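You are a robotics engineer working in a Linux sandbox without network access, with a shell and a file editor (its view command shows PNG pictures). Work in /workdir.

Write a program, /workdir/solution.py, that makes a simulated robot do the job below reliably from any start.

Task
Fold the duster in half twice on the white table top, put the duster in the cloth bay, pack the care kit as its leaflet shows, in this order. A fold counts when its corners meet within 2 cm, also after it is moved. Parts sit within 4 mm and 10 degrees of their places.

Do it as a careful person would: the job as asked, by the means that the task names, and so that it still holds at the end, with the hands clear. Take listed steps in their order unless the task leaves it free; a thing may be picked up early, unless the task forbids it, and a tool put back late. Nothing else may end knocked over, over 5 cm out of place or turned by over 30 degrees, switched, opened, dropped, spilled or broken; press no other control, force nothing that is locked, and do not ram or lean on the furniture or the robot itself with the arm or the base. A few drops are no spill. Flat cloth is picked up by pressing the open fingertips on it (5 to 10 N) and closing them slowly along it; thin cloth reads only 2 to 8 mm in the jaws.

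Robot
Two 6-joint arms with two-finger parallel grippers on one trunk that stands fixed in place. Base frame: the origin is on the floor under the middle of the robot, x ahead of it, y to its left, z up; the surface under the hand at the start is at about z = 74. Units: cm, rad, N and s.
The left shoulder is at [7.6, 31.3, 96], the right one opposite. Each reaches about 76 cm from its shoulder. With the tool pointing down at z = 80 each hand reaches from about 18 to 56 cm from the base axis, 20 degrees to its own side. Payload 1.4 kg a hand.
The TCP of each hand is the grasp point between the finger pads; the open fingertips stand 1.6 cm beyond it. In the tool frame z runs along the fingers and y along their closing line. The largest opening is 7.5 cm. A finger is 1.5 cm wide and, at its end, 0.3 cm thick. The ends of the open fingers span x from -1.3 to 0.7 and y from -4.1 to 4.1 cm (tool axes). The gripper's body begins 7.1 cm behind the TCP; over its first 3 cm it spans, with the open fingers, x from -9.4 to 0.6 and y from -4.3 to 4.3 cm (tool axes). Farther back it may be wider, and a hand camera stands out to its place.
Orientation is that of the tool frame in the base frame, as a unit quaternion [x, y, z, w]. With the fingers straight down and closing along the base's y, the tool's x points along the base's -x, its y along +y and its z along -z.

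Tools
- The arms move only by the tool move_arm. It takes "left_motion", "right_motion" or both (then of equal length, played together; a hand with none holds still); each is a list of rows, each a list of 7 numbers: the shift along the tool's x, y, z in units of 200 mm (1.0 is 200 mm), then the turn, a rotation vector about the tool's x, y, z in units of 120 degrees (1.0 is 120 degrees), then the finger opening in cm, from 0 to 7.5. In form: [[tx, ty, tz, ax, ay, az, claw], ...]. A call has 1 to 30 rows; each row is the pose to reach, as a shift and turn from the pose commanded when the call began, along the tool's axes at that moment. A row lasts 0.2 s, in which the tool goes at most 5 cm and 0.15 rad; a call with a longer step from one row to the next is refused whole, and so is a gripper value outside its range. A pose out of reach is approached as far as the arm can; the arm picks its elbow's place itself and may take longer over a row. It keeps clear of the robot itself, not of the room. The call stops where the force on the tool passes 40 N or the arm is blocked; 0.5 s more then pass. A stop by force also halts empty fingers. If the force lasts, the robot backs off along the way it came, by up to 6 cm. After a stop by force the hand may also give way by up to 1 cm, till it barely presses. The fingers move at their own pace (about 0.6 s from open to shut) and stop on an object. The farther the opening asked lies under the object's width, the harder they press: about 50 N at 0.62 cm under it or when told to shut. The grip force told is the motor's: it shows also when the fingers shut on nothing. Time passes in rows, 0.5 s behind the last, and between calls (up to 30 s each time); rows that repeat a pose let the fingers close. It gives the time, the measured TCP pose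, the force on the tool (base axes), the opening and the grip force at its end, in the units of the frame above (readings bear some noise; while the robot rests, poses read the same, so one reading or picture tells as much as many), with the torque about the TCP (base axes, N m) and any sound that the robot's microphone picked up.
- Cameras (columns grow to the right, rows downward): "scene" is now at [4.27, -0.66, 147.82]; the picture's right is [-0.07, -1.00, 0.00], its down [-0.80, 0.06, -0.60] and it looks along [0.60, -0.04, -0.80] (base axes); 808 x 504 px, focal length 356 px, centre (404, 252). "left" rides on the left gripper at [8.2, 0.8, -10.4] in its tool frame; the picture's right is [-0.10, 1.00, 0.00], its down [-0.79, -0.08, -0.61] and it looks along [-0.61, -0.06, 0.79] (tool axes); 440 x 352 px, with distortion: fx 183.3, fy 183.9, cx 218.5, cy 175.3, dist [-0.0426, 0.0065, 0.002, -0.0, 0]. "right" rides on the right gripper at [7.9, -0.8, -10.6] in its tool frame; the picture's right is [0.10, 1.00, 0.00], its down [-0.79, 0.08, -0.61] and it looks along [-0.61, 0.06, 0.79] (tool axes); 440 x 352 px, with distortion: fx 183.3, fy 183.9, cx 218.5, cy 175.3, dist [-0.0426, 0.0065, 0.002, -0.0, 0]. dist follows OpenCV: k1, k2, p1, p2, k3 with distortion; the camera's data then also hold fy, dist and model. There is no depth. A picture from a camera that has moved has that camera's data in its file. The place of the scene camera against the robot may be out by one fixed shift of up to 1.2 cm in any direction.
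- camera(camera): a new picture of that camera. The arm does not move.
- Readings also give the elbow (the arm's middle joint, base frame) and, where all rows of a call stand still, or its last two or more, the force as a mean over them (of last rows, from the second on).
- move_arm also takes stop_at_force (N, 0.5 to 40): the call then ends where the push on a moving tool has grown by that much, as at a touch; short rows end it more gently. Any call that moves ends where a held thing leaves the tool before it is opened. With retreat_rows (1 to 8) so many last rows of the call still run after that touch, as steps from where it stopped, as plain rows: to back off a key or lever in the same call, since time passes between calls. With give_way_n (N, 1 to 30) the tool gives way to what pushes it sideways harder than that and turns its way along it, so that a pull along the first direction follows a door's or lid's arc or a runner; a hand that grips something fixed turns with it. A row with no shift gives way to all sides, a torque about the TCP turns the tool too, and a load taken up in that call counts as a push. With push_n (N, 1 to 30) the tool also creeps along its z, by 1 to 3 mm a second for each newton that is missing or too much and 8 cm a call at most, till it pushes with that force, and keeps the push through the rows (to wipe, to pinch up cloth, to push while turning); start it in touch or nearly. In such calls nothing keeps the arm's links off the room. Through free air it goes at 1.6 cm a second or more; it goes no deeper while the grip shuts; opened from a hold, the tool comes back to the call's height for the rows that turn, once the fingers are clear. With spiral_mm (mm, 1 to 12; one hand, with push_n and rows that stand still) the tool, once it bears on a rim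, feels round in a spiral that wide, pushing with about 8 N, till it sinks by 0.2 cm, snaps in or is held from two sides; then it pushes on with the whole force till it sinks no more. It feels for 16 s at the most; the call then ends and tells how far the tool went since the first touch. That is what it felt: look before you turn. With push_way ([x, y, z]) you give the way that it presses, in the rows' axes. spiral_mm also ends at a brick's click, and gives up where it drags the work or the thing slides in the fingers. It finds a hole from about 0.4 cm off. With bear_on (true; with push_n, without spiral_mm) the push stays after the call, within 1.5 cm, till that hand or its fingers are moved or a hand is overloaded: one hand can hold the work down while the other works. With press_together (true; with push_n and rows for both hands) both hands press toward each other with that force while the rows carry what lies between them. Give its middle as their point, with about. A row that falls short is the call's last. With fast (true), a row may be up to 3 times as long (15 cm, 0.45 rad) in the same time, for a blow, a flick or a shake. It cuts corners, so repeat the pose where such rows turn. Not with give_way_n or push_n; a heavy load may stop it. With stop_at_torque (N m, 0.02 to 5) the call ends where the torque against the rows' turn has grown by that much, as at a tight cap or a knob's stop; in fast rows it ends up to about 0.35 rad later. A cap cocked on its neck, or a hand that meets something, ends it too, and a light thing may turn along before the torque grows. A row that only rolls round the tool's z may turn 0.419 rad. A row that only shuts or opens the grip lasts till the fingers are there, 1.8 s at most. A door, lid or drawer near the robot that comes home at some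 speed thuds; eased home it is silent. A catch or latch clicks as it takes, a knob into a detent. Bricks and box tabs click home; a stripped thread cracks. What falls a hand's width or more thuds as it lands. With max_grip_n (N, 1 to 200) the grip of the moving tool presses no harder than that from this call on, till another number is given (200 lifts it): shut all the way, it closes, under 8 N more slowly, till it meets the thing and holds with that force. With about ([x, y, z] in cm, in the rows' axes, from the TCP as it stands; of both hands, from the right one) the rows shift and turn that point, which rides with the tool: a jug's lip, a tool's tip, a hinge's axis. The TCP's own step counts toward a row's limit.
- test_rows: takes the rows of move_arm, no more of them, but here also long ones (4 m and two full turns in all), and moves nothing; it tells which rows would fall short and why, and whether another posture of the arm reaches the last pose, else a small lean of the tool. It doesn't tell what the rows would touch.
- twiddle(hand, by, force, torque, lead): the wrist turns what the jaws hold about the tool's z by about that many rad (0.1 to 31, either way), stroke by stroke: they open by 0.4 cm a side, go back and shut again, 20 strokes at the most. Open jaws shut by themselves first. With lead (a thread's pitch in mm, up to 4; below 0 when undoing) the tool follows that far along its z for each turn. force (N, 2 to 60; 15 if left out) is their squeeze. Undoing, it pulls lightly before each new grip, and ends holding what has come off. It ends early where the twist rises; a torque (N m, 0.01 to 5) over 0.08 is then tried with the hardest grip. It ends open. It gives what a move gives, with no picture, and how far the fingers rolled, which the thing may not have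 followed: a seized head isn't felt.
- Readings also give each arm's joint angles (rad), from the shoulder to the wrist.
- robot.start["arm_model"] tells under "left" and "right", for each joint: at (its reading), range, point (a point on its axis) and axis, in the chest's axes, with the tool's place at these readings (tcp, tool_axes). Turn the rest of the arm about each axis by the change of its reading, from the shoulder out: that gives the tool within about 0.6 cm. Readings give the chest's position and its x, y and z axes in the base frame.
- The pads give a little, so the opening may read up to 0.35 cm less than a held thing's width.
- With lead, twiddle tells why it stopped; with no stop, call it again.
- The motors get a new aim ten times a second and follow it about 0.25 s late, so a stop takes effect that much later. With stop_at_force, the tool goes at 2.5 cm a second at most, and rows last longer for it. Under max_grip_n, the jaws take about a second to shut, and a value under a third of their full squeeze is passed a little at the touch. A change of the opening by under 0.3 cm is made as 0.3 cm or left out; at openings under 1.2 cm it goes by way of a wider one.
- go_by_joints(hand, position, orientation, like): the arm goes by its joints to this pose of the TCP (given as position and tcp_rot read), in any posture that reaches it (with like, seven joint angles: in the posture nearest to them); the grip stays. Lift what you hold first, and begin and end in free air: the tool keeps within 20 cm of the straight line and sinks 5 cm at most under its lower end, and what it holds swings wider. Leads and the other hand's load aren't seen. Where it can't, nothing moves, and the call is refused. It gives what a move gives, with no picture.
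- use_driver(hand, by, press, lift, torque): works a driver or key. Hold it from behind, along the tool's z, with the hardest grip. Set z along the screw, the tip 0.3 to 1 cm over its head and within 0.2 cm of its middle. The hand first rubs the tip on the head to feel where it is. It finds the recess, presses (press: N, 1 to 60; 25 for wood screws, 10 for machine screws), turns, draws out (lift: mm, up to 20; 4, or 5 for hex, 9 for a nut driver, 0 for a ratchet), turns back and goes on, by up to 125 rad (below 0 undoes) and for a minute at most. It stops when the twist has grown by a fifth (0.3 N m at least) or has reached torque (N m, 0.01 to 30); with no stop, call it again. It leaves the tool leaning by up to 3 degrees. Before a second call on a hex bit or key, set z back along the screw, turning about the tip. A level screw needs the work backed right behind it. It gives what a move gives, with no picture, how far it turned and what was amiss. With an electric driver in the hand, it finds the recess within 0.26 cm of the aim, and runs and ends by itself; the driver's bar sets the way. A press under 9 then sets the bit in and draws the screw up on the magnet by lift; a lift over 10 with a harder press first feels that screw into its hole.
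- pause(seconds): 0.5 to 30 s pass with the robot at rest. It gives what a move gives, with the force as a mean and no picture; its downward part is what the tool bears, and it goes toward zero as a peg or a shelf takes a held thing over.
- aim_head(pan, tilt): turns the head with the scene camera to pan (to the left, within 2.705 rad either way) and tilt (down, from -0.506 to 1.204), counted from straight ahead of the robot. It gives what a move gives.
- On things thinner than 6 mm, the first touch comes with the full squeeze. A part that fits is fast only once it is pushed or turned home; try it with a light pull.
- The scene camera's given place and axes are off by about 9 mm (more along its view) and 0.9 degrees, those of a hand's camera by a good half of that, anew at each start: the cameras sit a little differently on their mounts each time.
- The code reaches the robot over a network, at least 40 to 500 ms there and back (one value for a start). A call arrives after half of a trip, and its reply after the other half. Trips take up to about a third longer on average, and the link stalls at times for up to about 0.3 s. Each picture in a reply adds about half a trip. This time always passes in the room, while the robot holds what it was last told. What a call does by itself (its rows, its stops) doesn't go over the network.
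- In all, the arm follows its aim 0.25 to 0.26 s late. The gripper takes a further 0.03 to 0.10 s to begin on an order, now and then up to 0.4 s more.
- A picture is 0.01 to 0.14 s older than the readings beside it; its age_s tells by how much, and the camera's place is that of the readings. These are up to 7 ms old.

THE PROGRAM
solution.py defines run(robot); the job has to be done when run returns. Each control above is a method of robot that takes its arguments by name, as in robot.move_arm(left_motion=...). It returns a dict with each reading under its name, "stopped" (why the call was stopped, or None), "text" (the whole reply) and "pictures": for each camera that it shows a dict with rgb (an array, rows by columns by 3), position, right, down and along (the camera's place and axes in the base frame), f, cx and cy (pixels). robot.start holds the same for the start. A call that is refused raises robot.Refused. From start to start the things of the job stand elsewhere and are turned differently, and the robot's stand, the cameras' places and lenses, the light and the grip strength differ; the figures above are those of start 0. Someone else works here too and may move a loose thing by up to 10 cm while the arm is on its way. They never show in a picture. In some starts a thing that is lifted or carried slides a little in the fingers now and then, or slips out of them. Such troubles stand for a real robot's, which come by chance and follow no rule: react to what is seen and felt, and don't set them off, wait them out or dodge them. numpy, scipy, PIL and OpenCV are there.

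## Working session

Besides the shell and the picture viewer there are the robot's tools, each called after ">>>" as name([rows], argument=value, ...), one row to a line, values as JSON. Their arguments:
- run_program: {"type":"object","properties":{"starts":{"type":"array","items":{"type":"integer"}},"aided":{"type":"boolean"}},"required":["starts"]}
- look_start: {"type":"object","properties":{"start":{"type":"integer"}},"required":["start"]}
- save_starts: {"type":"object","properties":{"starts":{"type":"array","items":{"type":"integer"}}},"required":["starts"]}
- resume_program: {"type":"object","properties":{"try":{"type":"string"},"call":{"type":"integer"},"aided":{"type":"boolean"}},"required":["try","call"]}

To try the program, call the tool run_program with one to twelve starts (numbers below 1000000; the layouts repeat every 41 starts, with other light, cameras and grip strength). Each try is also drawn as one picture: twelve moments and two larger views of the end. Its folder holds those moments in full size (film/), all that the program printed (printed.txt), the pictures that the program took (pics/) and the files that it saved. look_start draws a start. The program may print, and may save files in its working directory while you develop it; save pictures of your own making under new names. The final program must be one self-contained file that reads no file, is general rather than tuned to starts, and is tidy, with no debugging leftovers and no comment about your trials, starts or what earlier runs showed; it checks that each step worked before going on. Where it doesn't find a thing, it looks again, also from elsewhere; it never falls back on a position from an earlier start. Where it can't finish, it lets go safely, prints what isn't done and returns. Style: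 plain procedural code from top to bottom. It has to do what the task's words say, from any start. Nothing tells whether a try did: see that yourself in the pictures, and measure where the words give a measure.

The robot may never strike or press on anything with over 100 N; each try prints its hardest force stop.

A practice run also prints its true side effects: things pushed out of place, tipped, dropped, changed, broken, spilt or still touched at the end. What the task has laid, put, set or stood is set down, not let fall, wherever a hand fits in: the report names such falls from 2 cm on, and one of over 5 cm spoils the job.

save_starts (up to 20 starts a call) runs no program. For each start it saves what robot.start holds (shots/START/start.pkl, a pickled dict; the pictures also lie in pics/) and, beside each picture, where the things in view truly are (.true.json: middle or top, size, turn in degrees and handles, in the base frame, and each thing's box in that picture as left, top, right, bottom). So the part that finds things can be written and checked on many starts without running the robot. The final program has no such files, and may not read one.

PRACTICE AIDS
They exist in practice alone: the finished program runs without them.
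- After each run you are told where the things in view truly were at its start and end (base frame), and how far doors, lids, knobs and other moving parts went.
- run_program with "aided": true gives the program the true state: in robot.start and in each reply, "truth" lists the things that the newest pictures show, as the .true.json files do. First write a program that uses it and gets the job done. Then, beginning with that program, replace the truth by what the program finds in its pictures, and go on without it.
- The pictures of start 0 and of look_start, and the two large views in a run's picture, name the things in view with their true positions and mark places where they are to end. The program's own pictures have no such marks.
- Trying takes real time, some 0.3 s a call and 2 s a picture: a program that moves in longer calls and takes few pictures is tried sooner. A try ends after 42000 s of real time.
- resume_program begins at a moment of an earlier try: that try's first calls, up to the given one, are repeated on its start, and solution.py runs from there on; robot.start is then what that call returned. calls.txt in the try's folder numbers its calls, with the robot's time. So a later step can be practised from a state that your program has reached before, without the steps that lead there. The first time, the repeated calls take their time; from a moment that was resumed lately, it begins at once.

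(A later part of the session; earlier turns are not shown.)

```bash
cd /workdir/dev; python3 s2.py '205*' | cut -c1-900; cat s2.py
```

```text
48: 12=21 T 15=56 U 19=63 E 27=75 E f FOLDED@473 (0.2 0.5 0.8) (0.3 -0.3 0.5) True 47=51 48=51 TURNED(0.6 1.2) REL 4.2 65=26 PACKET(4.1) rej(1.2 2.3 4.1) 66=26 T 69=37 U 72=37 U arm! lost:take_up 77=36 U 82=79 E arm! lost:take_up 86=79 E 93=76 E f 103=87 E f FOLDED@1109 (2.7 -0.7 0.0) (1.0 -0.4 1.0) False 123=53 rej(1.5 2.8 29.1) unf 130=71 E 138=75 E f 148=74 E 156=72 E f 166=73 E 174=71 U 177=54 U 181=77 E 189=65 U 192=82 E 198=97 E 206=89 E f 216=99 E f 226=97 E f 236=85 E f 246=89 E 254=88 E 262=98 E 271=99 E 279=98 E 286=98 E 294=98 E 302=98 E 310=96 E 318=100 E 326=98 E f 336=100 E 344=98 E f 354=100 E 362=97 E f 372=99 force!
50: 16=21 T 19=63 U 22=75 E 30=98 E f FOLDED@539 (0.2 0.2 0.4) (-0.3 -0.6 0.5) True 50=52 51=52 TURNED(0.5 0.7) REL 2.2 68=27 PACKET(2.2) 69=27 PACKET(2.2) 73=26 BAY(2.2)@729 rej(0.3 1.1 2.2) 74=26 T 77=43 U 80=62 E 88=97 E f FOLDED@1008 (-0.2 -1.8 0.4) (-0.8 0.1 0.4) False 108=51 rej(0.9 1.9 29.1) unf 115=88 E f 125=98 E 133=100 E f FOLDED@1310 (0.5 -1.0 0.3) (-0.3 0.0 0.2) True 153=53 154=52 TURNED(0.4 0.7) REL 1.8 171=26 PACKET(1.8) 172=26 PACKET(1.8) 176=26 BAY(2.5)@1504 rej(0.6 0.8 2.5) 180=26 T 183=32 U 186=44 U 189=60 U 192=74 E 200=96 E 207=98 E 215=98 E 222=97 E 230=98 E 238=98 E 246=88 E 253=98 E 263=88 E 271=85 E 279=98 E 286=99 E 293=100 E 301=99 E f 311=99 E 319=88 E 327=99
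53: 18=23 T 21=36 N 23=83 E f FOLDED@509 (2.6 -1.8 0.0) (0.3 -0.8 0.3) False 43=51 rej(0.9 3.2 29.7) unf 49=81 E 56=99 E f FOLDED@730 (1.8 -1.0 0.0) (0.6 -0.9 0.5) True 76=52 77=51 TURNED(1.2 1.6) REL 1.9 94=27 PACKET(1.9) 95=27 PACKET(2.0) 99=26 BAY(1.7)@921 rej(0.4 0.7 1.7) 100=26 T 103=45 U 107=74 E 115=96 E f FOLDED@1228 (0.4 -0.3 0.5) (0.6 -0.6 0.6) True 135=49 136=51 TURNED(0.5 1.1) REL 1.2 153=25 PACKET(1.2) 154=26 PACKET(1.3) 158=26 BAY(0.8)@1417 rej(0.3 0.4 0.8) 159=26 T 162=48 U 165=75 E 173=88 E 181=99 E 187=87 E f 197=99 E 205=88 E f FOLDED@1959 (0.7 -0.2 0.2) (-0.7 0.4 1.0) False 225=51 rej(0.8 1.3 29.3) unf 232=81 E f 242=86 E f FOLDED@2191 (0.2 0.6 0.2) (-0.8 0.3 0.8) False 262=51 rej(0.7 1.2 29.4) unf 269=39 U 274=49 N 276=41 T 279=43 T 282=56 Et arm! lost:take_up 286=56 Et arm! lost:take_up 290=56 Et arm! lost:take_up 294=56 N 296=47 U arm! lost:take_up 301=44 U 304=79 U
58: 8=21 T 11=31 N 13=35 U lost:turn_out 16=38 T 19=31 T 22=30 T 25=28 T 28=23 T 31=25 T 34=32 T 37=35 N 39=49 T 42=72 E 50=97 E 58=84 E 66=97 E 74=97 E 82=96 E 89=96 E 97=97 E 105=87 E 112=93 E 120=98 E 128=96 E 136=98 E 143=98 E 151=98 E 159=98 E 166=99 E 173=98 E 180=97 E 187=97 E 194=97 E 202=100 E 210=88 E 218=99 E 226=98 E 233=99 E 241=98 E 248=100 E 256=99 E 263=100 E 271=88 E 278=98
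59: 8=24 T 11=46 T 14=42 U ?! 17=74 E 23=92 E f FOLDED@412 (0.6 -0.1 0.9) (0.0 0.4 0.6) True 43=51 44=50 TURNED(0.8 0.9) REL 1.3 61=26 PACKET(1.3) 62=27 PACKET(1.5) 66=25 BAY(1.7)@583
60: 12=21 T 15=43 U 20=43 N 22=40 T 25=30 T 28=51 U 31=72 U 34=72 E 41=98 E 50=82 E f 60=81 E 69=88 E f 79=100 E f 89=89 E f 98=100 E 106=91 E f FOLDED@1649 (0.2 -0.5 0.4) (-0.5 -0.7 0.4) True 126=51 127=51 TURNED(0.3 0.9) REL 2.1 145=25 PACKET(2.1) 146=25 PACKET(2.2) 150=25 BAY(2.8)@1886 force!
61: 8=21 T 11=42 U 14=57 U arm! lost:turn_out 17=38 N 19=53 U 22=76 E 30=86 E 38=87 E f FOLDED@598 (0.1 -0.7 0.0) (0.2 0.1 1.3) False 58=51 rej(0.7 1.3 29.5) unf 66=84 E f FOLDED@772 (-0.3 -0.8 1.7) (0.2 -0.1 0.1) True 86=52 87=51 TURNED(0.1 1.9) REL 14.5 104=27 PACKET(14.5) 105=28 PACKET(14.3) rej(0.4 0.9 14.3) 106=28 T 109=27 T 112=32 N 114=43 U 117=56 N 119=68 U 122=77 E 130=85 E f FOLDED@1354 (-0.2 -2.2 0.1) (0.0 -0.4 0.2) False 150=51 rej(0.4 2.2 29.1) unf 157=85 E f 167=88 E 174=100 E f 184=89 E f FOLDED@1724 (0.0 -0.7 0.2) (-0.1 -0.1 0.7) True 204=51 205=51 TURNED(0.5 0.6) REL 1.6 222=27 PACKET(1.6) 223=27 PACKET(1.7) 227=27 BAY(1.3)@1900
63: 10=22 T 13=52 U 16=74 E 24=97 E f FOLDED@497 (0.0 0.5 0.2) (0.1 0.0 0.4) True 44=52 45=51 TURNED(0.5 0.6) REL 1.0 62=27 PACKET(1.0) 63=27 PACKET(1.1) 67=26 BAY(0.8)@698 rej(0.2 0.4 0.8) 71=26 T 74=26 T 77=32 T 80=60 Et 88=85 E 96=88 E f 106=85 E 114=88 E f 124=85 U 127=67 E 135=96 E f FOLDED@1602 (0.4 0.0 0.7) (-0.3 0.2 0.3) True 155=50 156=50 TURNED(0.4 0.8) REL 1.4 173=26 PACKET(1.4) 174=27 PACKET(1.5) 178=25 BAY(1.0)@1807
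66: 14=21 T 17=38 N 19=34 U 22=32 T 25=21 T 28=28 T 31=35 U arm! 35=49 T 38=46 U 41=52 U 44=69 U 47=57 Et 56=80 E 63=99 E f 73=98 E 81=99 E f FOLDED@1340 (-5.8 -0.5 0.2) (-5.5 -0.8 1.2) False 101=46 rej(5.7 5.8 29.9) unf 109=86 N 111=69 U 114=62 E 122=85 E f FOLDED@1700 (-0.5 -2.1 1.2) (-0.2 -0.7 0.6) True 142=51 143=51 TURNED(0.9 2.4) REL 2.4 160=26 PACKET(2.4) rej(0.7 0.9 2.4) 161=26 T 164=37 N 166=63 E 174=81 E 182=84 E f 192=91 E f 202=85 E f 212=87 E 220=80 E 228=85 E 235=99 E f 244=85 E 251=94 E f 261=85 N 263=80 E 270=85 E 278=86 E f 288=84
68: 8=21 T 11=21 N 13=45 U arm! lost:take_up 17=43 U 20=32 T 23=52 U 26=52 N 28=43 U 31=59 U arm! lost:turn_out 34=37 N 36=24 T 39=36 T 42=40 U arm! lost:take_up 45=41 U 49=35 N 51=20 T 54=27 T 57=25 N 59=23 T 62=21 N 64=22 T 67=27 T 70=32 T 73=31 U 76=79 E 83=89 E 91=98 E f FOLDED@1727 (-3.2 -4.3 1.4) (-0.1 -0.7 0.7) False 111=51 rej(1.0 5.5 29.4) unf 118=82 E f 128=85 E 137=87 E 145=99 E 153=89 E f FOLDED@2117 (0.1 -0.4 0.0) (-0.4 0.8 1.2) False 173=52 rej(0.4 1.5 29.1) unf 181=38 N 183=34 U 187=32 T 190=24 T 193=45 U 196=80 E 204=72 N 206=55 U 209=56 Et 217=77 E 223=90 E 230=94
69: 6=23 T 9=43 U 12=66 E 20=96 E f 30=100 E f 40=100 E f FOLDED@617 (0.2 -0.2 1.2) (-0.1 0.0 0.8) True 60=52 61=51 TURNED(0.9 1.3) REL 6.6 78=24 PACKET(6.6) rej(0.4 1.4 6.6) 79=24 T 82=27 T 85=31 T 88=48 U 91=59 U 94=47 T 97=45 N 99=72 U 102=57 U 106=56 U 109=43 N 111=49 U arm! 116=38 N 118=23 T 121=28 N 123=30 T 126=28 N 128=27 T 131=42 N 133=32 T 136=34 U 141=45 T 144=50 Et 152=82 E 159=93 U 162=76 E 170=82 E 177=95 E f 186=95 E 194=80 E f 204=91
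70: 8=21 T 11=38 U 14=56 N 16=47 U arm! 19=50 N 21=63 U 24=70 E 32=97 E f 42=87 E 50=88 E f 60=88 E f FOLDED@776 (1.1 0.1 0.5) (0.9 0.9 0.9) True 80=50 81=50 TURNED(1.1 1.7) REL 2.6 98=27 PACKET(2.6) 99=27 PACKET(2.5) 103=26 BAY(3.0)@947
"""s2.py run_glob: compact story of each start"""
import sys,glob,re
for d in sorted(glob.glob('/workdir/runs/'+sys.argv[1]),key=lambda d:int(d.split('start')[-1])):
    L=open(d+'/log.txt').read().split('\n'); out=d.split('start')[-1]+':'; D=[0]*6
    for l in L:
        m=re.search(r'top (\d+) loop .*?\]\], ([\d.]+), ([\d.]+)\) area (\d+) \[(.*)\]',l)
        if m: out+=' %s=%d'%(m[1],float(m[2])*100); D=sorted(map(float,m[5].split(',')))
        m=re.search(r' (TURN|APEX|ENDS|TRAIL|EDGE|LOST|REJECTED|FAILED|UNFOLD|FAR)\b',l)
        if m: out+={'TURN':' U','APEX':'+A','ENDS':' N','TRAIL':' T','EDGE':' E'+'t'*('True' in l),'UNFOLD':' unf','FAR':' f','LOST':' lost:'+''.join(re.findall(r"'(\w+)'",l)[-2:-1]),'REJECTED':' rej(%.1f %.1f %.1f)'%(D[0],D[1],D[-1]),'FAILED':' FAILED'+l.split('FAILED')[-1]}[m[1]]
        if ' FOLDED' in l: out+=' FOLDED@%d'%float(l.split()[0])+l.split('FOLDED')[1]
        if ' RELEASED' in l: out+=' REL'+l.split('max')[-1]
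        if ' TURNED' in l: out+=' TURNED(%.1f %.1f)'%(D[0],D[1])
        if ' PACKET' in l: out+=' PACKET(%.1f)'%D[-1]
        if ' INBAY' in l: out+=' BAY(%.1f)@%d'%(D[-1],float(l.split()[0]))
        if 'PLAY' in l and 'left the tool' not in l and not out.endswith('!'): out+=' '+('arm' if 'other arm' in l else 'body' if 'body' in l else 'force' if 'force' in l else '?')+'!'
    try:
        if 'Traceback' in open(d+'/printed.txt').read(): out+=' CRASH'
    except OSError: pass
    print(out)
```

```bash
cd /workdir/dev; grep -n "^def " d_parts.py | tr '\n' ' '; sed -n '/^def obstacles/,/^def grips_on/p' d_parts.py | head -150
```

```text
8:def find_table(view): 14:def block(low, high): 20:def obstacles(without=()): 34:def distances(points, thing): 43:def clearance(points, things): 47:def hand_points(opening): 56:def placed(points, pose): 60:def table_spots(step, border): 65:def is_upright(pose): 69:def search_part(name, views, near=None, stands=False): 92:def overviews(spot, hand=None): 107:def locate(name): 129:def check_parts(): 150:def grasp_of(name, pitch, crosswise): 159:def variants(name, pose): 166:def tool_on(pose, grasp): 172:def behind_plate(held_at, point): 179:def easiest(hand, options, grasp, opening, things, limit=math.inf): 201:def plan_move(hand, name, goals, pitches, without=()): 219:def standing_places(name, hand, wanted, allowed): 232:def lying_places(name, hand): 243:def way_over(hand, goal, load=None): 258:def go_over(hand, goal, load=None): 262:def settle(hand, goal, step=2.0): 271:def closer_look(name, view, pose, radius): 284:def take(plan): 315:def centred(name, held): 322:def is_loaded(hand): 326:def holds(plan): 330:def let_go_of(plan, by=1.6): 337:def in_hand(plan, view, held): 353:def carry(plan, held, goal): 367:def stand(plan, held): 382:def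 shift_part(hand, name, wanted, allowed, may_lie=False): 415:def pocket_pose(name): 421:def pocket_goals(name): 427:def pockets_in_reach(shift): 443:def locate_caddy(): 458:def push_caddy(wall, towards, yaw, pitch, distance): 474:def slide_caddy_sideways(y): 482:def bring_pockets_in_reach(): 492:def read_labels(): 503:def leaving_out(view, clouds): 513:def above_foam(name): 517:def packed_clouds(): 521:def unhidden(view, name, point): 530:def caddy_from(view): 544:def height_in_pocket(name, view): 568:def entry_way(name, goal, lean): 577:def leans_for(plan, held, goal): 589:def line_up(plan, held, seat, lean): 610:def insert(plan, held): 640:def lower_load(hand): 647:def put_back(plan, held): 664:def handy(spots): 669:def is_seated(name): 683:def pack(name): 712:def survey_things(views): def obstacles(without=()):
    """Everything that a hand has to keep off, by name."""
    x, y = S["table"]
    things = {name: (pose, PARTS[name]["size"] / 2, PARTS[name]["round"]) for name, pose in S["parts"].items()}
    things["caddy"] = (raised(S["caddy"], 1.55), np.append(CADDY_HALF, 1.55), False)
    things["bay"] = (chain(S["caddy"], (np.array([BAY_X, 0, 2.0]), np.eye(3))), np.array([11.0, 11.0, 2.0]), False)
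    things["plate"] = block((-20, -PLATE[1], 78), PLATE - [0.5, 0, 0.5])
    things["leaflet"] = block((x + 8, y - 54, 70), (x + 34, y + 1, 101))
    things["next table"] = block((0, y + 61, 70), (x + 40, y + 120, 78))
    if S["duster"] is not None:
        things["duster"] = S["duster"]
    return {name: thing for name, thing in things.items() if name not in without}


def distances(points, thing):
    (p, R), half, is_round = thing
    q = (points - p) @ R
    over = np.abs(q) - half
    if is_round:
        over = np.stack([np.hypot(q[..., 0], q[..., 1]) - half[0], over[..., 2]], -1)
    return np.linalg.norm(np.maximum(over, 0), axis=-1) + np.minimum(over.max(-1), 0)


def clearance(points, things):
    return min(float(distances(points, thing).min()) for thing in things.values())


def hand_points(opening):
    """Points on the fingers, the gripper's body and its camera, in tool axes."""
    body = [[-4.4 + 5 * math.cos(a), 5 * math.sin(a), z] for a in np.arange(10) * math.pi / 5
            for z in (-7.1, -10.0, -14.0, -18.0)]
    rail = [[x, y, -7.1] for x in (0.6, -2.0, -4.5, -7.0) for y in np.linspace(-7, 7, 7)]
    camera = [[8.6 + x, y, -11.4 + z] for x in (-1.7, 1.7) for y in (-2.2, 0, 2.2) for z in (-1.7, 1.7)]
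    return np.vstack([finger_points(opening, 1), finger_points(opening, -1), body, rail, camera, [[4.0, 0, -11.0]]])


def placed(points, pose):
    return pose[0] + points @ pose[1].T


def table_spots(step, border):
    x, y = S["table"]
    return grid((max(x - 34 + border, 17), y - 59 + border), (x + 34 - border, y + 59 - border), step)


def is_upright(pose):
    return pose[1][2, 2] > 0.95


def search_part(name, views, near=None, stands=False):
    """Looks for the part in these pictures wherever nothing else is known to be. Gives its support and pose."""
    spots = table_spots(0.5, 1.5)
    if near is not None:
        spots = spots[np.linalg.norm(spots - near[:2], axis=1) < 6]
    places = np.column_stack([spots, np.full(len(spots), TABLE_Z + 1)])
    things = obstacles((name, "duster", "plate", "caddy", "bay"))
    free = np.min([distances(places, thing) - 2 * (key == "leaflet") for key, thing in things.items()], 0) > 0.3
    x, y, _ = ((places - S["caddy"][0]) @ S["caddy"][1]).T
    on_caddy = (np.abs(x) < CADDY_HALF[0]) & (np.abs(y) < CADDY_HALF[1])
    levels = [(TABLE_Z, ~on_caddy)]
    if not stands:
        levels += [(TABLE_Z + FOAM_Z, on_caddy & (x < BAY_X - BAY_HALF)), (TABLE_Z + 0.9, on_caddy & (x > BAY_X - BAY_HALF))]
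    found = [(0.0, None)]
    for level, there in levels:
        for fallen in (False,) if stands else (False, True):
            if (free & there).any():
                score, pose = find_part(name, views, spots[free & there], level, fallen)
                found.append((score - 0.04 * fallen - 0.1 * (level > TABLE_Z), pose))
    print("search", name, len(views), *["%.2f %s" % (a, b[0].round(1)) for a, b in found if b and a > 0.2], S["truth"].get(TN[name], {}).get("centre"))  # DEV
    return max(found, key=lambda pair: pair[0])


def overviews(spot, hand=None):
    """Two pictures of the spot by a hand's camera, from well above everything and from either side."""
    hand, views = hand or ("left" if spot[1] > -5 else "right"), []
    park(other_hand(hand))
    for side in (-0.4, 0.4):
        reach = np.clip(norm(spot[:2] - BASE[hand][:2]) - 4, 24, 42)
        p = at(BASE[hand][:2] + reach * heading(bearing(hand, spot) - side / 2), 93.0)
        p[0] = max(p[0], 27.0)
        here = S["aim"][hand]
        travel({hand: [with_room(hand, raised(here, max(0.0, 93 - here[0][2]))),
                       (p, tool(bearing(hand, spot) + side, 0.1 if reach > 30 else -0.1))]})
        views.append(look(hand))
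    return views


def locate(name):
    """Finds a part that is not where it was thought to be: from the head, then from close by with a hand's camera."""
    last = S["parts"].pop(name, None)
    park("left", "right")
    views = [look("scene")]
    middle = at(S["table"] + [-10, 25], TABLE_Z)
    spots = [None, S.pop("lost at", middle if last is None else last[0]), middle, middle - [0, 35, 0],
             middle + [-14, 12, 0], S["caddy"][0], middle + [22, 10, 0]]
    for spot in spots:
        if spot is not None:
            views += overviews(spot)
        score, pose = search_part(name, views)
        if score > 0.25:
            close = overviews(pose[0])
            score, pose = search_part(name, views[:1] + close, pose[0])
            if score > 0.42:
                S["parts"][name] = pose
                return
            views += close
    raise Failed(f"the part '{name}' is not to be found")


def check_parts():
    """Looks whether the loose parts still stand where they were, and finds those again that have been moved."""
    view = look("scene")
    for name, (p, R) in list(S["parts"].items()):
        places = np.column_stack([grid(p[:2] - 1.2, p[:2] + 1.2, 0.3), np.full(81, p[2])])
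        score = float(support(PARTS[name], [view], places, R).max())
        before, at_the_time = S["shown"].get(name, (0.0, p))
        S["shown"][name] = (score, p)
        if name not in S["packed"] and score < 0.4 * before and norm(p - at_the_time) < 0.5:
            print("moved?", name, score, before)  # DEV
            del S["shown"][name]
            locate(name)


# ---------------------------------------------------------------- planning a part's move

# The light wax sticks are carried with the fingers told to close by only this much more.
GENTLY = 0.25
GRIP_HEIGHT = {"pot": 5.2, "tin": 4.65, "bottle": 6.2, "cork": 6.0, **{stick: 5.7 for stick in STICKS}}


def grasp_of(name, pitch, crosswise):
    """The tool's pose in the part's frame, and how wide the part is between the fingers.
    At full stretch only the fingertips take it."""
    size, R = PARTS[name]["size"], tool(math.pi / 2 * crosswise, pitch)
    short = 0.22 * size[crosswise] * (pitch > 1.0)
    pad = at(-short * heading(math.pi / 2 * crosswise), GRIP_HEIGHT[name] - 1.0 - size[2] / 2)
    return (pad - R @ [-0.3, 0, 1.0], R), size[1 - crosswise]


def variants(name, pose):
    """The poses in which the part looks the same."""
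    count = 24 if PARTS[name]["round"] else 2 if name == "cork" else 4
    ends = [pose] if PARTS[name]["round"] or is_upright(pose) else [pose, (pose[0], pose[1] @ rot([math.pi, 0, 0]))]
    return [turned(end, 2 * math.pi * k / count) for end in ends for k in range(count)]


def tool_on(pose, grasp):
    """The tool's pose for this grasp of a part at pose, with the fingertips kept off the table."""
    held_at = chain(pose, grasp)
    return raised(held_at, max(0.0, TABLE_Z + 0.35 - placed(finger_points(2, 1), held_at)[:, 2].min()))
```

```bash
cd /workdir/runs; sed -n 953,1030p 205_start68/log.txt | cut -c1-220
```

```text
2871.3 Not done: folding the duster and putting it in the cloth bay (time).
2872.7 caddy 0.8790532068320293 [ 48.71 -34.76  74.  ] -0.08355199126950012 [48.1, -34.5, 75.7]
2872.7 shift left pot pitch 20 cost 2.12 [42.52 45.53 76.9 ] [ 33.06 -18.22  76.9 ]
2876.3 look pot 0.66 [-0.13  0.18 -0.  ] [41.9, 45.9, 76.9]
2878.2 look pot 0.69 [-0.14 -0.1  -0.  ] [41.9, 45.9, 76.9]
2881.5 gripped left p [41.45 45.52 78.94] aim [41.88 45.17 79.14] F [1.0, 0.6, 0.4] T [0.0, -0.01, 0.0] gap 3.0 58.9 None
2881.5 in hand 0.60 [-0.06 -0.    2.17] [0. 0. 0.] [0. 0. 0.]
2886.8 in hand 0.45 [-0.06 -0.    2.17] [0. 0. 0.] [0. 0. 0.]
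2888.3 stood left p [ 32.82 -17.41  79.07] aim [ 32.68 -17.54  78.62] F [0.4, 0.9, -0.1] T [0.01, 0.0, -0.01] gap 3.0 59.2 None
2897.3 caddy 0.8809772897774106 [ 48.71 -34.76  74.  ] -0.08887491197644998 [48.1, -34.5, 75.7]
2897.3 insert pot pitch 0 cost 0.51 [ 33.2  -18.09  76.9 ] -15.0 0.0
2902.8 look pot 0.14 [ 1.8  -1.59 -0.  ] [37.7, -18.3, 76.9]
2908.2 search pot 1 0.63 [ 38.4 -18.6  76.9] 0.38 [ 41.6 -20.5  75.6] [37.7, -18.3, 76.9]
2915.3 search pot 3 0.68 [ 38.4 -18.7  76.9] 0.30 [ 40.6 -20.3  75.6] [37.7, -18.3, 76.9]
2920.9 caddy 0.8786938455827334 [ 48.71 -34.75  74.  ] -0.08845111169508117 [48.1, -34.5, 75.7]
2920.9 insert pot pitch 0 cost 0.51 [ 38.38 -18.65  76.9 ] -15.0 0.0
2926.0 look pot 0.72 [-0.09 -0.06 -0.  ] [37.7, -18.3, 76.9]
2928.7 look pot 0.72 [-0.06 -0.05 -0.  ] [37.7, -18.3, 76.9]
2931.2 gripped right p [ 38.12 -18.79  79.4 ] aim [ 37.95 -18.86  79.2 ] F [-0.8, -0.3, -0.5] T [-0.04, -0.01, 0.03] gap 3.08 58.5 None
2931.2 in hand 0.74 [-0.11 -0.    2.5 ] [0. 0. 0.] [0. 0. 0.]
2933.9 leans [(-1.0, 0, array([1, 1])), (-1.0, 1, array([-1, -1])), (-1.0, 2, array([ 1, -1])), (-1.0, 3, array([-1,  1]))]
2933.9 in hand 0.87 [-0.11 -0.    2.5 ] [0. 0. 0.] [0. 0. 0.]
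2933.9 caddy_from 0.88 [-0.009, -0.009, -0.004, -0.047]
2933.9 servo pot [ 0.14  0.06 -0.98] [-4.    5.83  0.09] caddy [ 0.04 -0.24 -0.05] err [ 0.14 -0.1   0.07] [48.1, -34.5, 75.7]
2935.4 caddy_from 0.88 [-0.011, -0.006, -0.003, -0.051]
2935.4 servo pot [0.02 0.1  0.18] [-0.47  0.28  0.12] caddy [-0.08 -0.16 -0.05] err [ 0.14 -0.11 -0.02] [48.1, -34.5, 75.7]
2939.3 entered [1 1] -0.24 right p [ 39.72 -41.67  80.59] aim [ 39.75 -41.69  80.78] F [-1.3, 1.2, 0.0] T [-0.02, -0.01, -0.02] gap 3.08 59.5 None
2940.7 home -0.01 right p [ 39.92 -41.75  79.77] aim [ 39.75 -41.69  79.28] F [0.8, -0.5, 1.6] T [0.04, -0.04, -0.01] gap 3.08 59.2 None
2943.1 caddy_from 0.84 [-0.007, -0.007, -0.001, -0.048]
2943.1 in pocket pot 0.76 at 0.00 low 0.76
2943.1    on foam 0.41
2945.9 caddy 0.8463652249544045 [ 48.71 -34.73  74.  ] -0.11335115931347783 [48.2, -34.5, 75.7]
2945.9 search tin 1 0.67 [76.4 16.2 76.3] 0.65 [76.3 16.2 76.9] [75.8, 16.6, 76.3]
2954.9 search tin 3 0.77 [76.6 16.4 76.3] 0.55 [76.3 16.3 76.9] [75.8, 16.6, 76.3]
2959.4 caddy 0.8468768568319699 [ 48.72 -34.72  74.  ] -0.0986946290936296 [48.2, -34.5, 75.7]
2959.4 search tin 1 0.70 [76.4 16.2 76.3] 0.64 [76.3 16.2 76.9] [75.8, 16.6, 76.3]
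2968.3 search tin 3 0.77 [76.4 16.3 76.3] 0.55 [76.3 16.2 76.9] [75.8, 16.6, 76.3]
2972.8 caddy 0.8470374437195156 [ 48.72 -34.73  74.  ] -0.10399968955142763 [48.2, -34.5, 75.7]
2972.8 Not done: packing the part 'tin' (no hand can take it where it is).
2974.7 caddy 0.8447870723044338 [ 48.72 -34.73  74.  ] -0.10326237078488458 [48.2, -34.5, 75.7]
2974.7 shift left bottle pitch 20 cost 2.31 [34.09 36.45 79.6 ] [ 33.06 -18.22  79.6 ]
2977.8 look bottle 0.74 [-0.05 -0.02 -0.  ] [33.4, 36.7, 79.6]
2980.2 look bottle 0.53 [0.01 0.13 0.  ] [33.4, 36.7, 79.6]
2983.7 gripped left p [33.51 36.39 80.18] aim [33.63 36.61 80.11] F [-1.6, 0.4, 0.5] T [0.01, -0.02, 0.01] gap 4.1 58.9 None
2983.7 in hand 0.60 [-0.33  0.    0.74] [-0.06 -0.02  0.36] [ 0.   -0.92 -0.07]
2989.1 in hand 0.73 [-0.39 -0.02  1.09] [0. 0. 0.] [0. 0. 0.]
2990.7 stood left p [ 32.38 -17.41  80.35] aim [ 32.74 -17.58  80.21] F [-0.4, 0.8, -0.3] T [0.02, 0.02, 0.02] gap 4.1 59.0 None
2999.9 caddy 0.8469662835476249 [ 48.72 -34.73  74.  ] -0.09727720951219417 [48.2, -34.5, 75.7]
2999.9 insert bottle pitch 0 cost 0.04 [ 32.7  -18.04  79.6 ] 0.0 0.0
3005.3 look bottle 0.73 [-0.33  0.16 -0.  ] [31.8, -17.5, 79.6]
3007.6 look bottle 0.69 [-0.06 -0.01 -0.  ] [31.8, -17.5, 79.6]
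3009.6 gripped right p [ 32.03 -18.05  80.1 ] aim [ 32.   -18.15  79.73] F [-0.2, -0.2, 0.6] T [0.05, -0.02, 0.02] gap 4.1 58.8 None
3009.6 in hand 0.75 [-0.3   0.    0.52] [0. 0. 0.] [0. 0. 0.]
3012.2 leans [(-1.0, 0, array([1, 1])), (-1.0, 1, array([-1, -1])), (-1.0, 2, array([ 1, -1])), (-1.0, 3, array([-1,  1]))]
3012.2 in hand 0.73 [-0.3   0.    0.52] [0. 0. 0.] [0. 0. 0.]
3012.2 caddy_from 0.86 [0.006, -0.008, 0.002, -0.03]
3012.2 servo bottle [ 0.3  0.  -0.8] [-3.06  2.84 -0.19] caddy [ 0.12  0.02 -0.03] err [ 0.08  0.16 -0.05] [48.2, -34.5, 75.7]
3013.6 caddy_from 0.86 [0.006, -0.006, 0.005, -0.031]
3013.6 servo bottle [-0.19  0.16  0.05] [-0.69  0.81  0.42] caddy [ 0.01  0.1  -0.03] err [ 0.1   0.16 -0.01] [48.2, -34.5, 75.7]
3014.6 caddy_from 0.86 [0.004, -0.005, 0.005, -0.025]
3014.6 servo bottle [-0.13 -0.1   0.01] [-0.09 -0.01 -0.01] caddy [ 0.01  0.09 -0.02] err [ 0.07  0.1  -0.05] [48.2, -34.5, 75.7]
3018.6 entered [1 1] -0.16 right p [ 39.52 -28.01  81.37] aim [ 39.56 -28.09  81.51] F [1.5, 0.4, -2.2] T [-0.02, 0.02, -0.01] gap 4.1 58.9 None
3019.9 home 0.00 right p [ 39.65 -28.06  80.48] aim [ 39.56 -28.09  80.01] F [0.9, 0.3, 1.1] T [-0.04, 0.02, -0.02] gap 4.1 58.7 None
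3022.9 caddy_from 0.82 [0.004, -0.006, 0.002, -0.033]
3022.9 in pocket bottle 0.69 at -0.15 low 0.69
3022.9    on foam 0.42
3025.9 caddy 0.799828143954512 [ 48.72 -34.73  74.  ] -0.10817795851006529 [48.2, -34.5, 75.7]
3025.9 search cork 1 0.75 [45.  34.  77.7] 0.53 [45.9 34.7 76.8] 0.20 [ 47.1 -27.5  78.7] 0.27 [ 56.7 -24.4  77.7] [44.4, 34.4, 77.7]
3033.4 search cork 3 0.76 [45.2 34.1 77.7] 0.42 [46.1 34.8 76.8] [44.4, 34.4, 77.7]
3036.8 caddy 0.7979120405955253 [ 48.72 -34.73  74.  ] -0.10249169067486616 [48.2, -34.5, 75.7]
3036.8 search cork 1 0.76 [45.  34.  77.7] 0.54 [45.9 34.7 76.8] 0.27 [ 56.7 -24.4  77.7] [44.4, 34.4, 77.7]
3044.3 search cork 3 0.77 [45.2 34.1 77.7] 0.43 [46.  34.8 76.8] [44.4, 34.4, 77.7]
3047.7 caddy 0.7985829033016946 [ 48.73 -34.73  74.  ] -0.09461248251821165 [48.2, -34.5, 75.7]
3047.7 Not done: packing the part 'cork' (no hand can take it where it is).
3049.5 caddy 0.8018350324858587 [ 48.73 -34.73  74.  ] -0.10404297720367595 [48.2, -34.5, 75.7]
3049.5 shift left black pitch 20 cost 1.91 [33.02 46.39 77.  ] [ 33.06 -18.22  77.  ]
3053.5 look black 0.77 [ 0.1   0.01 -0.  ] [32.3, 46.7, 77.0]
3055.4 look black 0.66 [-0.42 -0.3  -0.  ] [32.3, 46.7, 77.0]
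```

```bash
cd /workdir/dev; sed -n 172,242p d_parts.py; sed -n 382,413p d_parts.py; sed -n 664,726p d_parts.py; cat t20.py; cat t26.py
```

```text
def behind_plate(held_at, point):
    """Whether the robot's plate hides the point from the camera of a hand at this pose."""
    eye = placed(np.array([8.0, 0, -10.5]), held_at)
    x, y, _ = eye + (point - eye) * (eye[2] - PLATE[2]) / (eye[2] - point[2])
    return eye[2] > PLATE[2] and x < PLATE[0] + 1.2 and abs(y) < PLATE[1]


def easiest(hand, options, grasp, opening, things, limit=math.inf):
    """Of (cost, part's pose) options the cheapest at which the hand can hold the part, clear of everything."""
    ranked = []
    for cost, pose in options:
        held_at = tool_on(pose, grasp)
        q = motor_joints(hand, *held_at)
        spare = min((q - LOW).min(), (HIGH - q).min())
        if spare > 0.04 and abs(held_at[1][2, 1]) < 0.15:
            ranked.append((cost + 0.25 * abs(q[5]) + 0.3 * abs(q[4]) + 2 * max(0.0, 0.3 - spare), pose, held_at))
    best, points = None, hand_points(opening)
    for cost, pose, held_at in sorted(ranked, key=lambda entry: entry[0]):
        if cost >= limit:
            break
        cloud = placed(points, held_at)
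        room = min(clearance(cloud, things), cloud[:, 2].min() - TABLE_Z + 0.5)
        cost += 0.8 * max(0.0, 1.5 - room)
        cost += 0.4 * behind_plate(held_at, pose[0] - 2 * UP)
        if room > 0.3 and cost < limit and has_room(hand, held_at):
            best, limit = (cost, pose), cost
    return best


def plan_move(hand, name, goals, pitches, without=()):
    """The best way for a hand to take the part and set it at one of the (cost, pose) goals, or None."""
    things, best = obstacles((name, "duster", *without)), None
    starts = [(0.0, pose) for pose in variants(name, S["parts"][name])]
    if PARTS[name]["round"] and is_upright(starts[0][1]):
        starts.append((0.0, (starts[0][1][0], rot([0, 0, bearing(hand, starts[0][1][0])]))))
    for pitch in sorted(np.radians(pitches), key=abs):
        for crosswise in (0, 1) if name == "cork" else (0,):
            grasp, width = grasp_of(name, pitch, crosswise)
            limit = (best["cost"] if best else math.inf) - abs(pitch)
            start = easiest(hand, starts, grasp, min(width + 2.0, OPEN), things, limit)
            goal = start and easiest(hand, goals, grasp, width + 0.8, things, limit - start[0])
            if goal:
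                best = {"hand": hand, "name": name, "cost": abs(pitch) + start[0] + goal[0], "grasp": grasp,
                        "width": width, "start": start[1], "goal": goal[1], "pitch": pitch}
    return best


def standing_places(name, hand, wanted, allowed):
    """(cost, pose) for standing the part on free table at one of the allowed spots, cheaper near wanted."""
    spots = table_spots(1.5, 5.5)
    spots = spots[allowed(spots) & (spots[:, 0] > 27) & (np.linalg.norm(spots - BASE[hand][:2], axis=1) < 56)]
    places = np.column_stack([spots, np.full(len(spots), TABLE_Z + 2)])
    room = np.min([distances(places, thing) for thing in obstacles((name,)).values()], 0) - PARTS[name]["size"][0] / 2
    costs = np.where(room > 2.0, 0.06 * np.linalg.norm(spots - wanted, axis=1) + 0.3 * np.maximum(0, 6 - room), np.inf)
    order = [i for i in np.argsort(costs) if np.isfinite(costs[i])]
    z = TABLE_Z + PARTS[name]["size"][2] / 2
    return [(costs[i], (at(spots[i], z), rot([0, 0, bearing(hand, spots[i]) + turn])))
            for i in order[:16] + order[16::len(order) // 25 + 1] for turn in (0, 0.75, -0.75, math.pi / 2, -math.pi / 2)]


def lying_places(name, hand):
    """(cost, pose) for laying a fallen part down with its top more or less towards the hand's column, ready to be
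    stood up."""
    p, R = S["parts"][name]
    places = standing_places(name, hand, np.array([36.0, 6 * SIDE[hand]]), lambda spots: spots[:, 0] > 30)[:80:10]
    return [(cost + abs(off), pose) for cost, (spot, _) in places for off in (0, 1.2, -1.2, 1.6, -1.6) for pose in variants(
        name, (at(spot, p[2]), rot([0, 0, bearing(hand, spot) + math.pi + off - angle_of(R[:, 2])]) @ R))]


# ---------------------------------------------------------------- moving a part

def shift_part(hand, name, wanted, allowed, may_lie=False):
    """Stands the part elsewhere, first moving a part that is in the way or turning it as it lies. Tells whether there
    was a way to try."""
    pitches = (-45, -30, -15, 0, 10, 20, 30, 40, 48, 53, 57, 58.5, 63)
    goals = standing_places(name, hand, wanted, allowed)
    plan = plan_move(hand, name, goals, pitches)
    loose = [other for other in S["parts"] if other != name and other not in S["packed"]]
    unhindered = plan or plan_move(hand, name, goals, pitches, loose)
    if plan is None and unhindered:
        cloud, spot = placed(hand_points(OPEN), tool_on(unhindered["start"], unhindered["grasp"])), S["parts"][name][0]
        for other in sorted(loose, key=lambda other: distances(cloud, obstacles()[other]).min())[:3]:
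            goals = standing_places(other, hand, S["table"] + [-15, 48], lambda spots: (
                np.linalg.norm(spots[:, None] - cloud[::8, :2], axis=2).min(1) > 8) & (spots[:, 1] > spot[1]))
            plan = plan or plan_move(hand, other, goals, pitches)
    if plan is None and may_lie and not is_upright(S["parts"][name]):
        plan = plan_move(hand, name, lying_places(name, hand), (-60, -75, -90, -105, -120, 75, 90, 110))
    if plan is None:
        return False
    if hand == "left" and S["aim"]["right"][0][1] > -25 or hand == "right" and S["aim"]["left"][0][1] < 45:
        park(other_hand(hand))
    print("shift", hand, plan["name"], "pitch %.0f cost %.2f" % (np.degrees(plan["pitch"]), plan["cost"]), plan["start"][0], plan["goal"][0])  # DEV
    held = take(plan)
    if held is None or not stand(plan, held):
        put_back(plan, held)
    return True


# ---------------------------------------------------------------- packing

POCKET_PITCHES = (0, 5, 10, 15, 20, -8, -15)
LAST_BIT = 1.05

def handy(spots):
    """Which of these spots the right hand reaches with its fingers straight down."""
    return (np.linalg.norm(spots - BASE["right"][:2], axis=1) < 46) & (spots[:, 1] > S["caddy"][0][1])


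def is_seated(name):
    """Looks whether the part sits all the way down in its pocket, and notes where it is."""
    heights = [height_in_pocket(name, look("right"))]
    if heights[0] is None or heights[0] > 0.65:
        heights += [height_in_pocket(name, view) for view in overviews(pocket_pose(name)[0], "right")]
    heights = [height for height in heights if height is not None]
    if not heights:
        locate(name)
        return False
    height = np.median(heights)
    S["parts"][name] = raised(pocket_pose(name), height * (height > 0.65))
    return height <= 0.65


def pack(name):
    """Gets the part into its pocket; the left hand first passes it over where the right one cannot reach it."""
    relay, stuck = np.array([max(30.0, S["table"][0] - 27), -8.0]), 0
    for _ in range(10):
        park(*SIDE)
        locate_caddy()
        check_parts()
        if name not in S["parts"]:
            locate(name)
        plan = plan_move("right", name, pocket_goals(name), POCKET_PITCHES)
        if plan is None:
            hands = ("left", "right") if S["parts"][name][0][1] > 3 else ("right", "left")
            if not any(shift_part(hand, name, relay - [0, 8 * (hand == "right")], handy, stuck > 0) for hand in hands):
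                stuck += 1
                if stuck > 2:
                    raise Failed("no hand can take it where it is")
                locate(name)
            continue
        print("insert", name, "pitch %.0f cost %.2f" % (np.degrees(plan["pitch"]), plan["cost"]), plan["start"][0], np.degrees(angle_of(-chain(plan["goal"], plan["grasp"])[1][:, 0])).round(), plan["goal"][0][2] - pocket_pose(name)[0][2])  # DEV
        held = take(plan)
        if insert(plan, held) if held else norm((plan["start"][0] - pocket_pose(name)[0])[:2]) < 1:
            if is_seated(name):
                S["packed"].append(name)
                return
        else:
            put_back(plan, held)
    raise Failed("it is not in its pocket")


def survey_things(views):
    """Finds the caddy, the table and the parts in the survey's pictures."""
    views = [studied(view) for view in views]
    score, S["caddy"] = find_caddy([view for view in views if view["name"] != "left"])
    if score < SEEN:
        raise Failed("the caddy is not to be found")
    S.update(table=find_table(views[0]), parts={}, packed=[], shown={}, duster=None)
    S["stick pockets"] = dict(zip(STICKS, STICK_POCKETS_Y))
    print("caddy", score, S["caddy"][0], "table", S["table"], S["stick pockets"])  # DEV
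    for name in PARTS:
        score, pose = search_part(name, [view for view in views if view["name"] != "right"], stands=True)
        if score > SEEN:
            S["parts"][name] = pose
        if score < 0.45:
            attempt(f"finding the part '{name}'", locate, name)
"""planner test of clear_zone + pack over the saved layouts"""
import os,sys,json,pickle,builtins,time,glob
os.chdir('/workdir/dev')
for f in('a_core','b_cal','c_see','d_parts','e_cloth','f_run'): exec(open(f+'.py').read())
np.set_printoptions(suppress=True,precision=1,linewidth=200)
TN={'pot':'touch up pot','tin':'green beeswax tin','bottle':'worktop oil bottle','cork':'cork block',**{c:c+' filler stick' for c in ("black", "brown", "yellow", "white")}}
accepted=lambda *a:True
def has_room(hand,pose,spare=0.7):
    c=placed(hand_points(4),pose)-[spare,0,0]
    plate=distances(c,block((-20,-PLATE[1],78),PLATE-[0.5,0,0.5])).min()
    col=(np.linalg.norm(c[:,:2]-BASE[hand][:2],axis=1)[c[:,2]>84]).min(initial=99)
    return plate>1.0 and col>7
LOG=[]
print=lambda *a:LOG.append(' '.join(map(str,a)))
park=check_parts=locate_caddy=lambda *a:None
def locate(name): LOG.append('LOCATE '+name)
def take(plan): return inverse(plan['grasp'])
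def stand(plan,held): S['parts'][plan['name']]=plan['goal']; return True
def insert(plan,held): return True
look=lambda h:None
height_in_pocket=lambda *a:0.0
st0=pickle.load(open('/workdir/runs/165_start19/state_edge93.pkl','rb'))
def setup(k,shift=None):
    S.clear(); S.update(st0); S['fix']={h:dict(S['fix'][h],base=(np.zeros(3),np.eye(3)),joints=np.zeros(6),tool=(np.zeros(3),np.eye(3))) for h in SIDE}
    T={}
    for f in glob.glob(f'/workdir/shots/{k}/pics/*.true.json'): T.update({t['name']:t for t in json.load(open(f))['things']})
    S['table']=np.array(T['cloth bay']['top'][:2])+[6.5,32.5]; S['caddy']=(at(S['table']+[-12.9,-32.5],74),np.eye(3))
    S['parts']={n:(np.array(T[TN[n]]['centre'],float),rot([0,0,math.radians(T[TN[n]]['yaw'])])) for n in PARTS if TN[n] in T}
    S['packed']=[]; choose_zone(); note_duster(np.array(T['duster']['corners']+T['duster']['own_corners'])[:,:2])
for k in (list(map(int,sys.argv[1:])) or range(31)):
    setup(k); LOG.clear(); t=time.time()
    shifts=[(0,0),(1.5,0),(3,0)]+[(3,-a) for a in (2.5,5,7.5,10,12.5)]
    sh=next((s for s in shifts if pockets_in_reach(np.array(s)-[0.7,0])),None)
    if sh: S['caddy']=(S['caddy'][0]+at(sh,0),S['caddy'][1])
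    clear_zone(); S['duster']=None; bad=[]; n0=sum(l.startswith('shift') for l in LOG); left=[l for l in LOG if 'zone left' in l]
    for n in PARTS:
        if n in S['parts']:
            try: pack(n)
            except Failed: bad.append((n,S['parts'][n][0][:2],round(math.degrees(angle_of(S['parts'][n][1][:,0])))))
    builtins.print(k,S['table'],len(S['parts']),'caddy',sh,'clear',n0,left,'shifts',sum(l.startswith('shift') for l in LOG)-n0,'steep',[l[6:30] for l in LOG if l.startswith('shift') and abs(int(l.split()[4]))>45],'BAD',bad,'%.0fs'%(time.time()-t),flush=True)
    if len(sys.argv)>1 and len(sys.argv)<4: builtins.print('\n'.join(LOG))
"""planner test: one part lying somewhere"""
src=open('t20.py').read(); exec(src[:src.index('for k in (list')])
is_seated=lambda n:(S['parts'].update({n:pocket_pose(n)}),True)[1]
ok=0;N=0
for seed in range(int(sys.argv[1]),int(sys.argv[2])):
    rng=np.random.default_rng(seed); k=int(rng.integers(31)); setup(k); LOG.clear()
    if len(S['parts'])<8: continue
    shifts=[(0,0),(1.5,0),(3,0)]+[(3,-a) for a in (2.5,5,7.5,10,12.5)]
    sh=next((s for s in shifts if pockets_in_reach(np.array(s)-[0.7,0])),None)
    if sh: S['caddy']=(S['caddy'][0]+at(sh,0),S['caddy'][1])
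    clear_zone(); S['duster']=None
    i=int(rng.integers(8)); n=list(PARTS)[i]
    for m in list(PARTS)[:i]: S['parts'][m]=pocket_pose(m); S['packed'].append(m)
    a=S['parts'][n][0][:2]; b=np.array([max(30.0, S["table"][0] - 27), -8.0]); c=pocket_pose(n)[0][:2]
    half,turns=stances(n,True)[int(rng.integers(2)) if n=='cork' else 0]
    while 1:
        t=rng.uniform(0,2); p=(a+(b-a)*t if t<1 else b+(c-b)*(t-1))+rng.normal(0,4,2)
        pose=(at(p,74+half),rot([0,0,rng.uniform(0,7)])@turns[0])
        if clearance(placed(PARTS[n]['edges'][0],pose),obstacles((n,'plate')))>0.2 and p[0]>S['table'][0]-34: break
    S['parts'][n]=pose; LOG.clear(); N+=1
    try: pack(n); ok+=1; res='ok'
    except Failed: res='BAD'
    builtins.print(seed,S['table'],n,p,round(math.degrees(angle_of(pose[1][:,2]))),res,[' '.join(l.split()[1:5]) for l in LOG if l.startswith(('shift','insert'))],flush=True)
builtins.print(ok,N)
```

```bash
cd /workdir/dev; cat t36.py; time python3 t36.py '205*/v*chk2*.pkl' 2>&1 | cut -c1-220
```

```text
from t34 import *
exec(open('/workdir/dev/t35.py').read().split('rows=[]')[0])
rows=[];ims=[]
for f in sorted(sum((glob.glob('/workdir/runs/'+g) for g in sys.argv[1:]),[])):
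    d=pickle.load(open(f,'rb')); S.update(d['S']); view=M.studied(d['view']); corner=d['S']['far'][view['name']]
    if not d['truth']: continue
    z=M.CLOTH_Z+0.2+M.level_at(corner['tip']+5*corner['inward'])
    O=M.corner_in(view,dict(corner,legs=6.0),3.0,z); c=O or corner
    C=np.array(d['truth'][0])+M.at(d['gauge'],0); C=C[np.argsort(np.linalg.norm(C[:,:2]-c['tip'],axis=1))][:2 if 'chk1' in f else 4]
    name=f.split('runs/')[1][:-4].replace('start','')
    T=M.top_corner(view,c,z)
    try: OT=M.outer_tips(view,c,z)+[c['tip']]
    except ValueError: continue
    rows.append((dia(C),'%-24s true %.1f xy %.1f | T-O %.1f T-far %.1f dia %.1f fit %.2f'%(name,dia(C),dia(C[:,:2]),dia([T,c['tip']]),dia([T,corner['tip']]),dia([T]+OT),O['fit'] if O else 0)))
    im=crop(view,M.at(c['tip']+2*c['inward'],z),2.5,(310,260),[(M.at(q,z),(0,255,0)) for q in OT]+[(M.at(T,z),(0,0,255))]+[(q,(255,0,0)) for q in C]); cv2.putText(im,rows[-1][1][:42].replace('  ',''),(2,12),0,0.4,(255,255,255),1); ims.append((dia(C),im))
for r in sorted(rows): print(r[1])
sheet([i for _,i in sorted(ims,key=lambda a:a[0])],6)
205_63/v060_chk2left     true 1.0 xy 1.0 | T-O 0.9 T-far 0.4 dia 1.1 fit 0.80
205_53/v151_chk2left     true 1.2 xy 1.2 | T-O 1.3 T-far 0.3 dia 1.4 fit 0.79
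205_59/v059_chk2left     true 1.3 xy 0.9 | T-O 1.4 T-far 0.9 dia 1.4 fit 0.78
205_63/v171_chk2left     true 1.4 xy 1.2 | T-O 1.9 T-far 0.2 dia 1.9 fit 0.69
205_61/v220_chk2left     true 1.6 xy 1.6 | T-O 1.3 T-far 1.3 dia 1.3 fit 0.78
205_50/v169_chk2left     true 1.8 xy 0.6 | T-O 2.2 T-far 2.3 dia 2.2 fit 0.78
205_53/v092_chk2left     true 1.9 xy 1.4 | T-O 1.8 T-far 0.9 dia 1.8 fit 0.78
205_60/v143_chk2left     true 2.1 xy 2.0 | T-O 0.4 T-far 2.4 dia 0.9 fit 0.76
205_50/v066_chk2left     true 2.2 xy 2.2 | T-O 1.9 T-far 1.7 dia 2.1 fit 0.71
205_66/v158_chk2left     true 2.4 xy 1.1 | T-O 3.5 T-far 2.4 dia 3.6 fit 0.80
205_70/v096_chk2left     true 2.6 xy 2.5 | T-O 2.1 T-far 1.1 dia 2.1 fit 0.74
205_48/v063_chk2left     true 4.1 xy 4.1 | T-O 2.7 T-far 3.4 dia 2.7 fit 0.71
205_69/v076_chk2left     true 6.6 xy 5.8 | T-O 7.1 T-far 5.2 dia 7.1 fit 0.75
205_61/v102_chk2left     true 14.5 xy 14.4 | T-O 1.6 T-far 1.2 dia 1.6 fit 0.81
real	0m3.310s
user	0m3.211s
sys	0m0.371s
```

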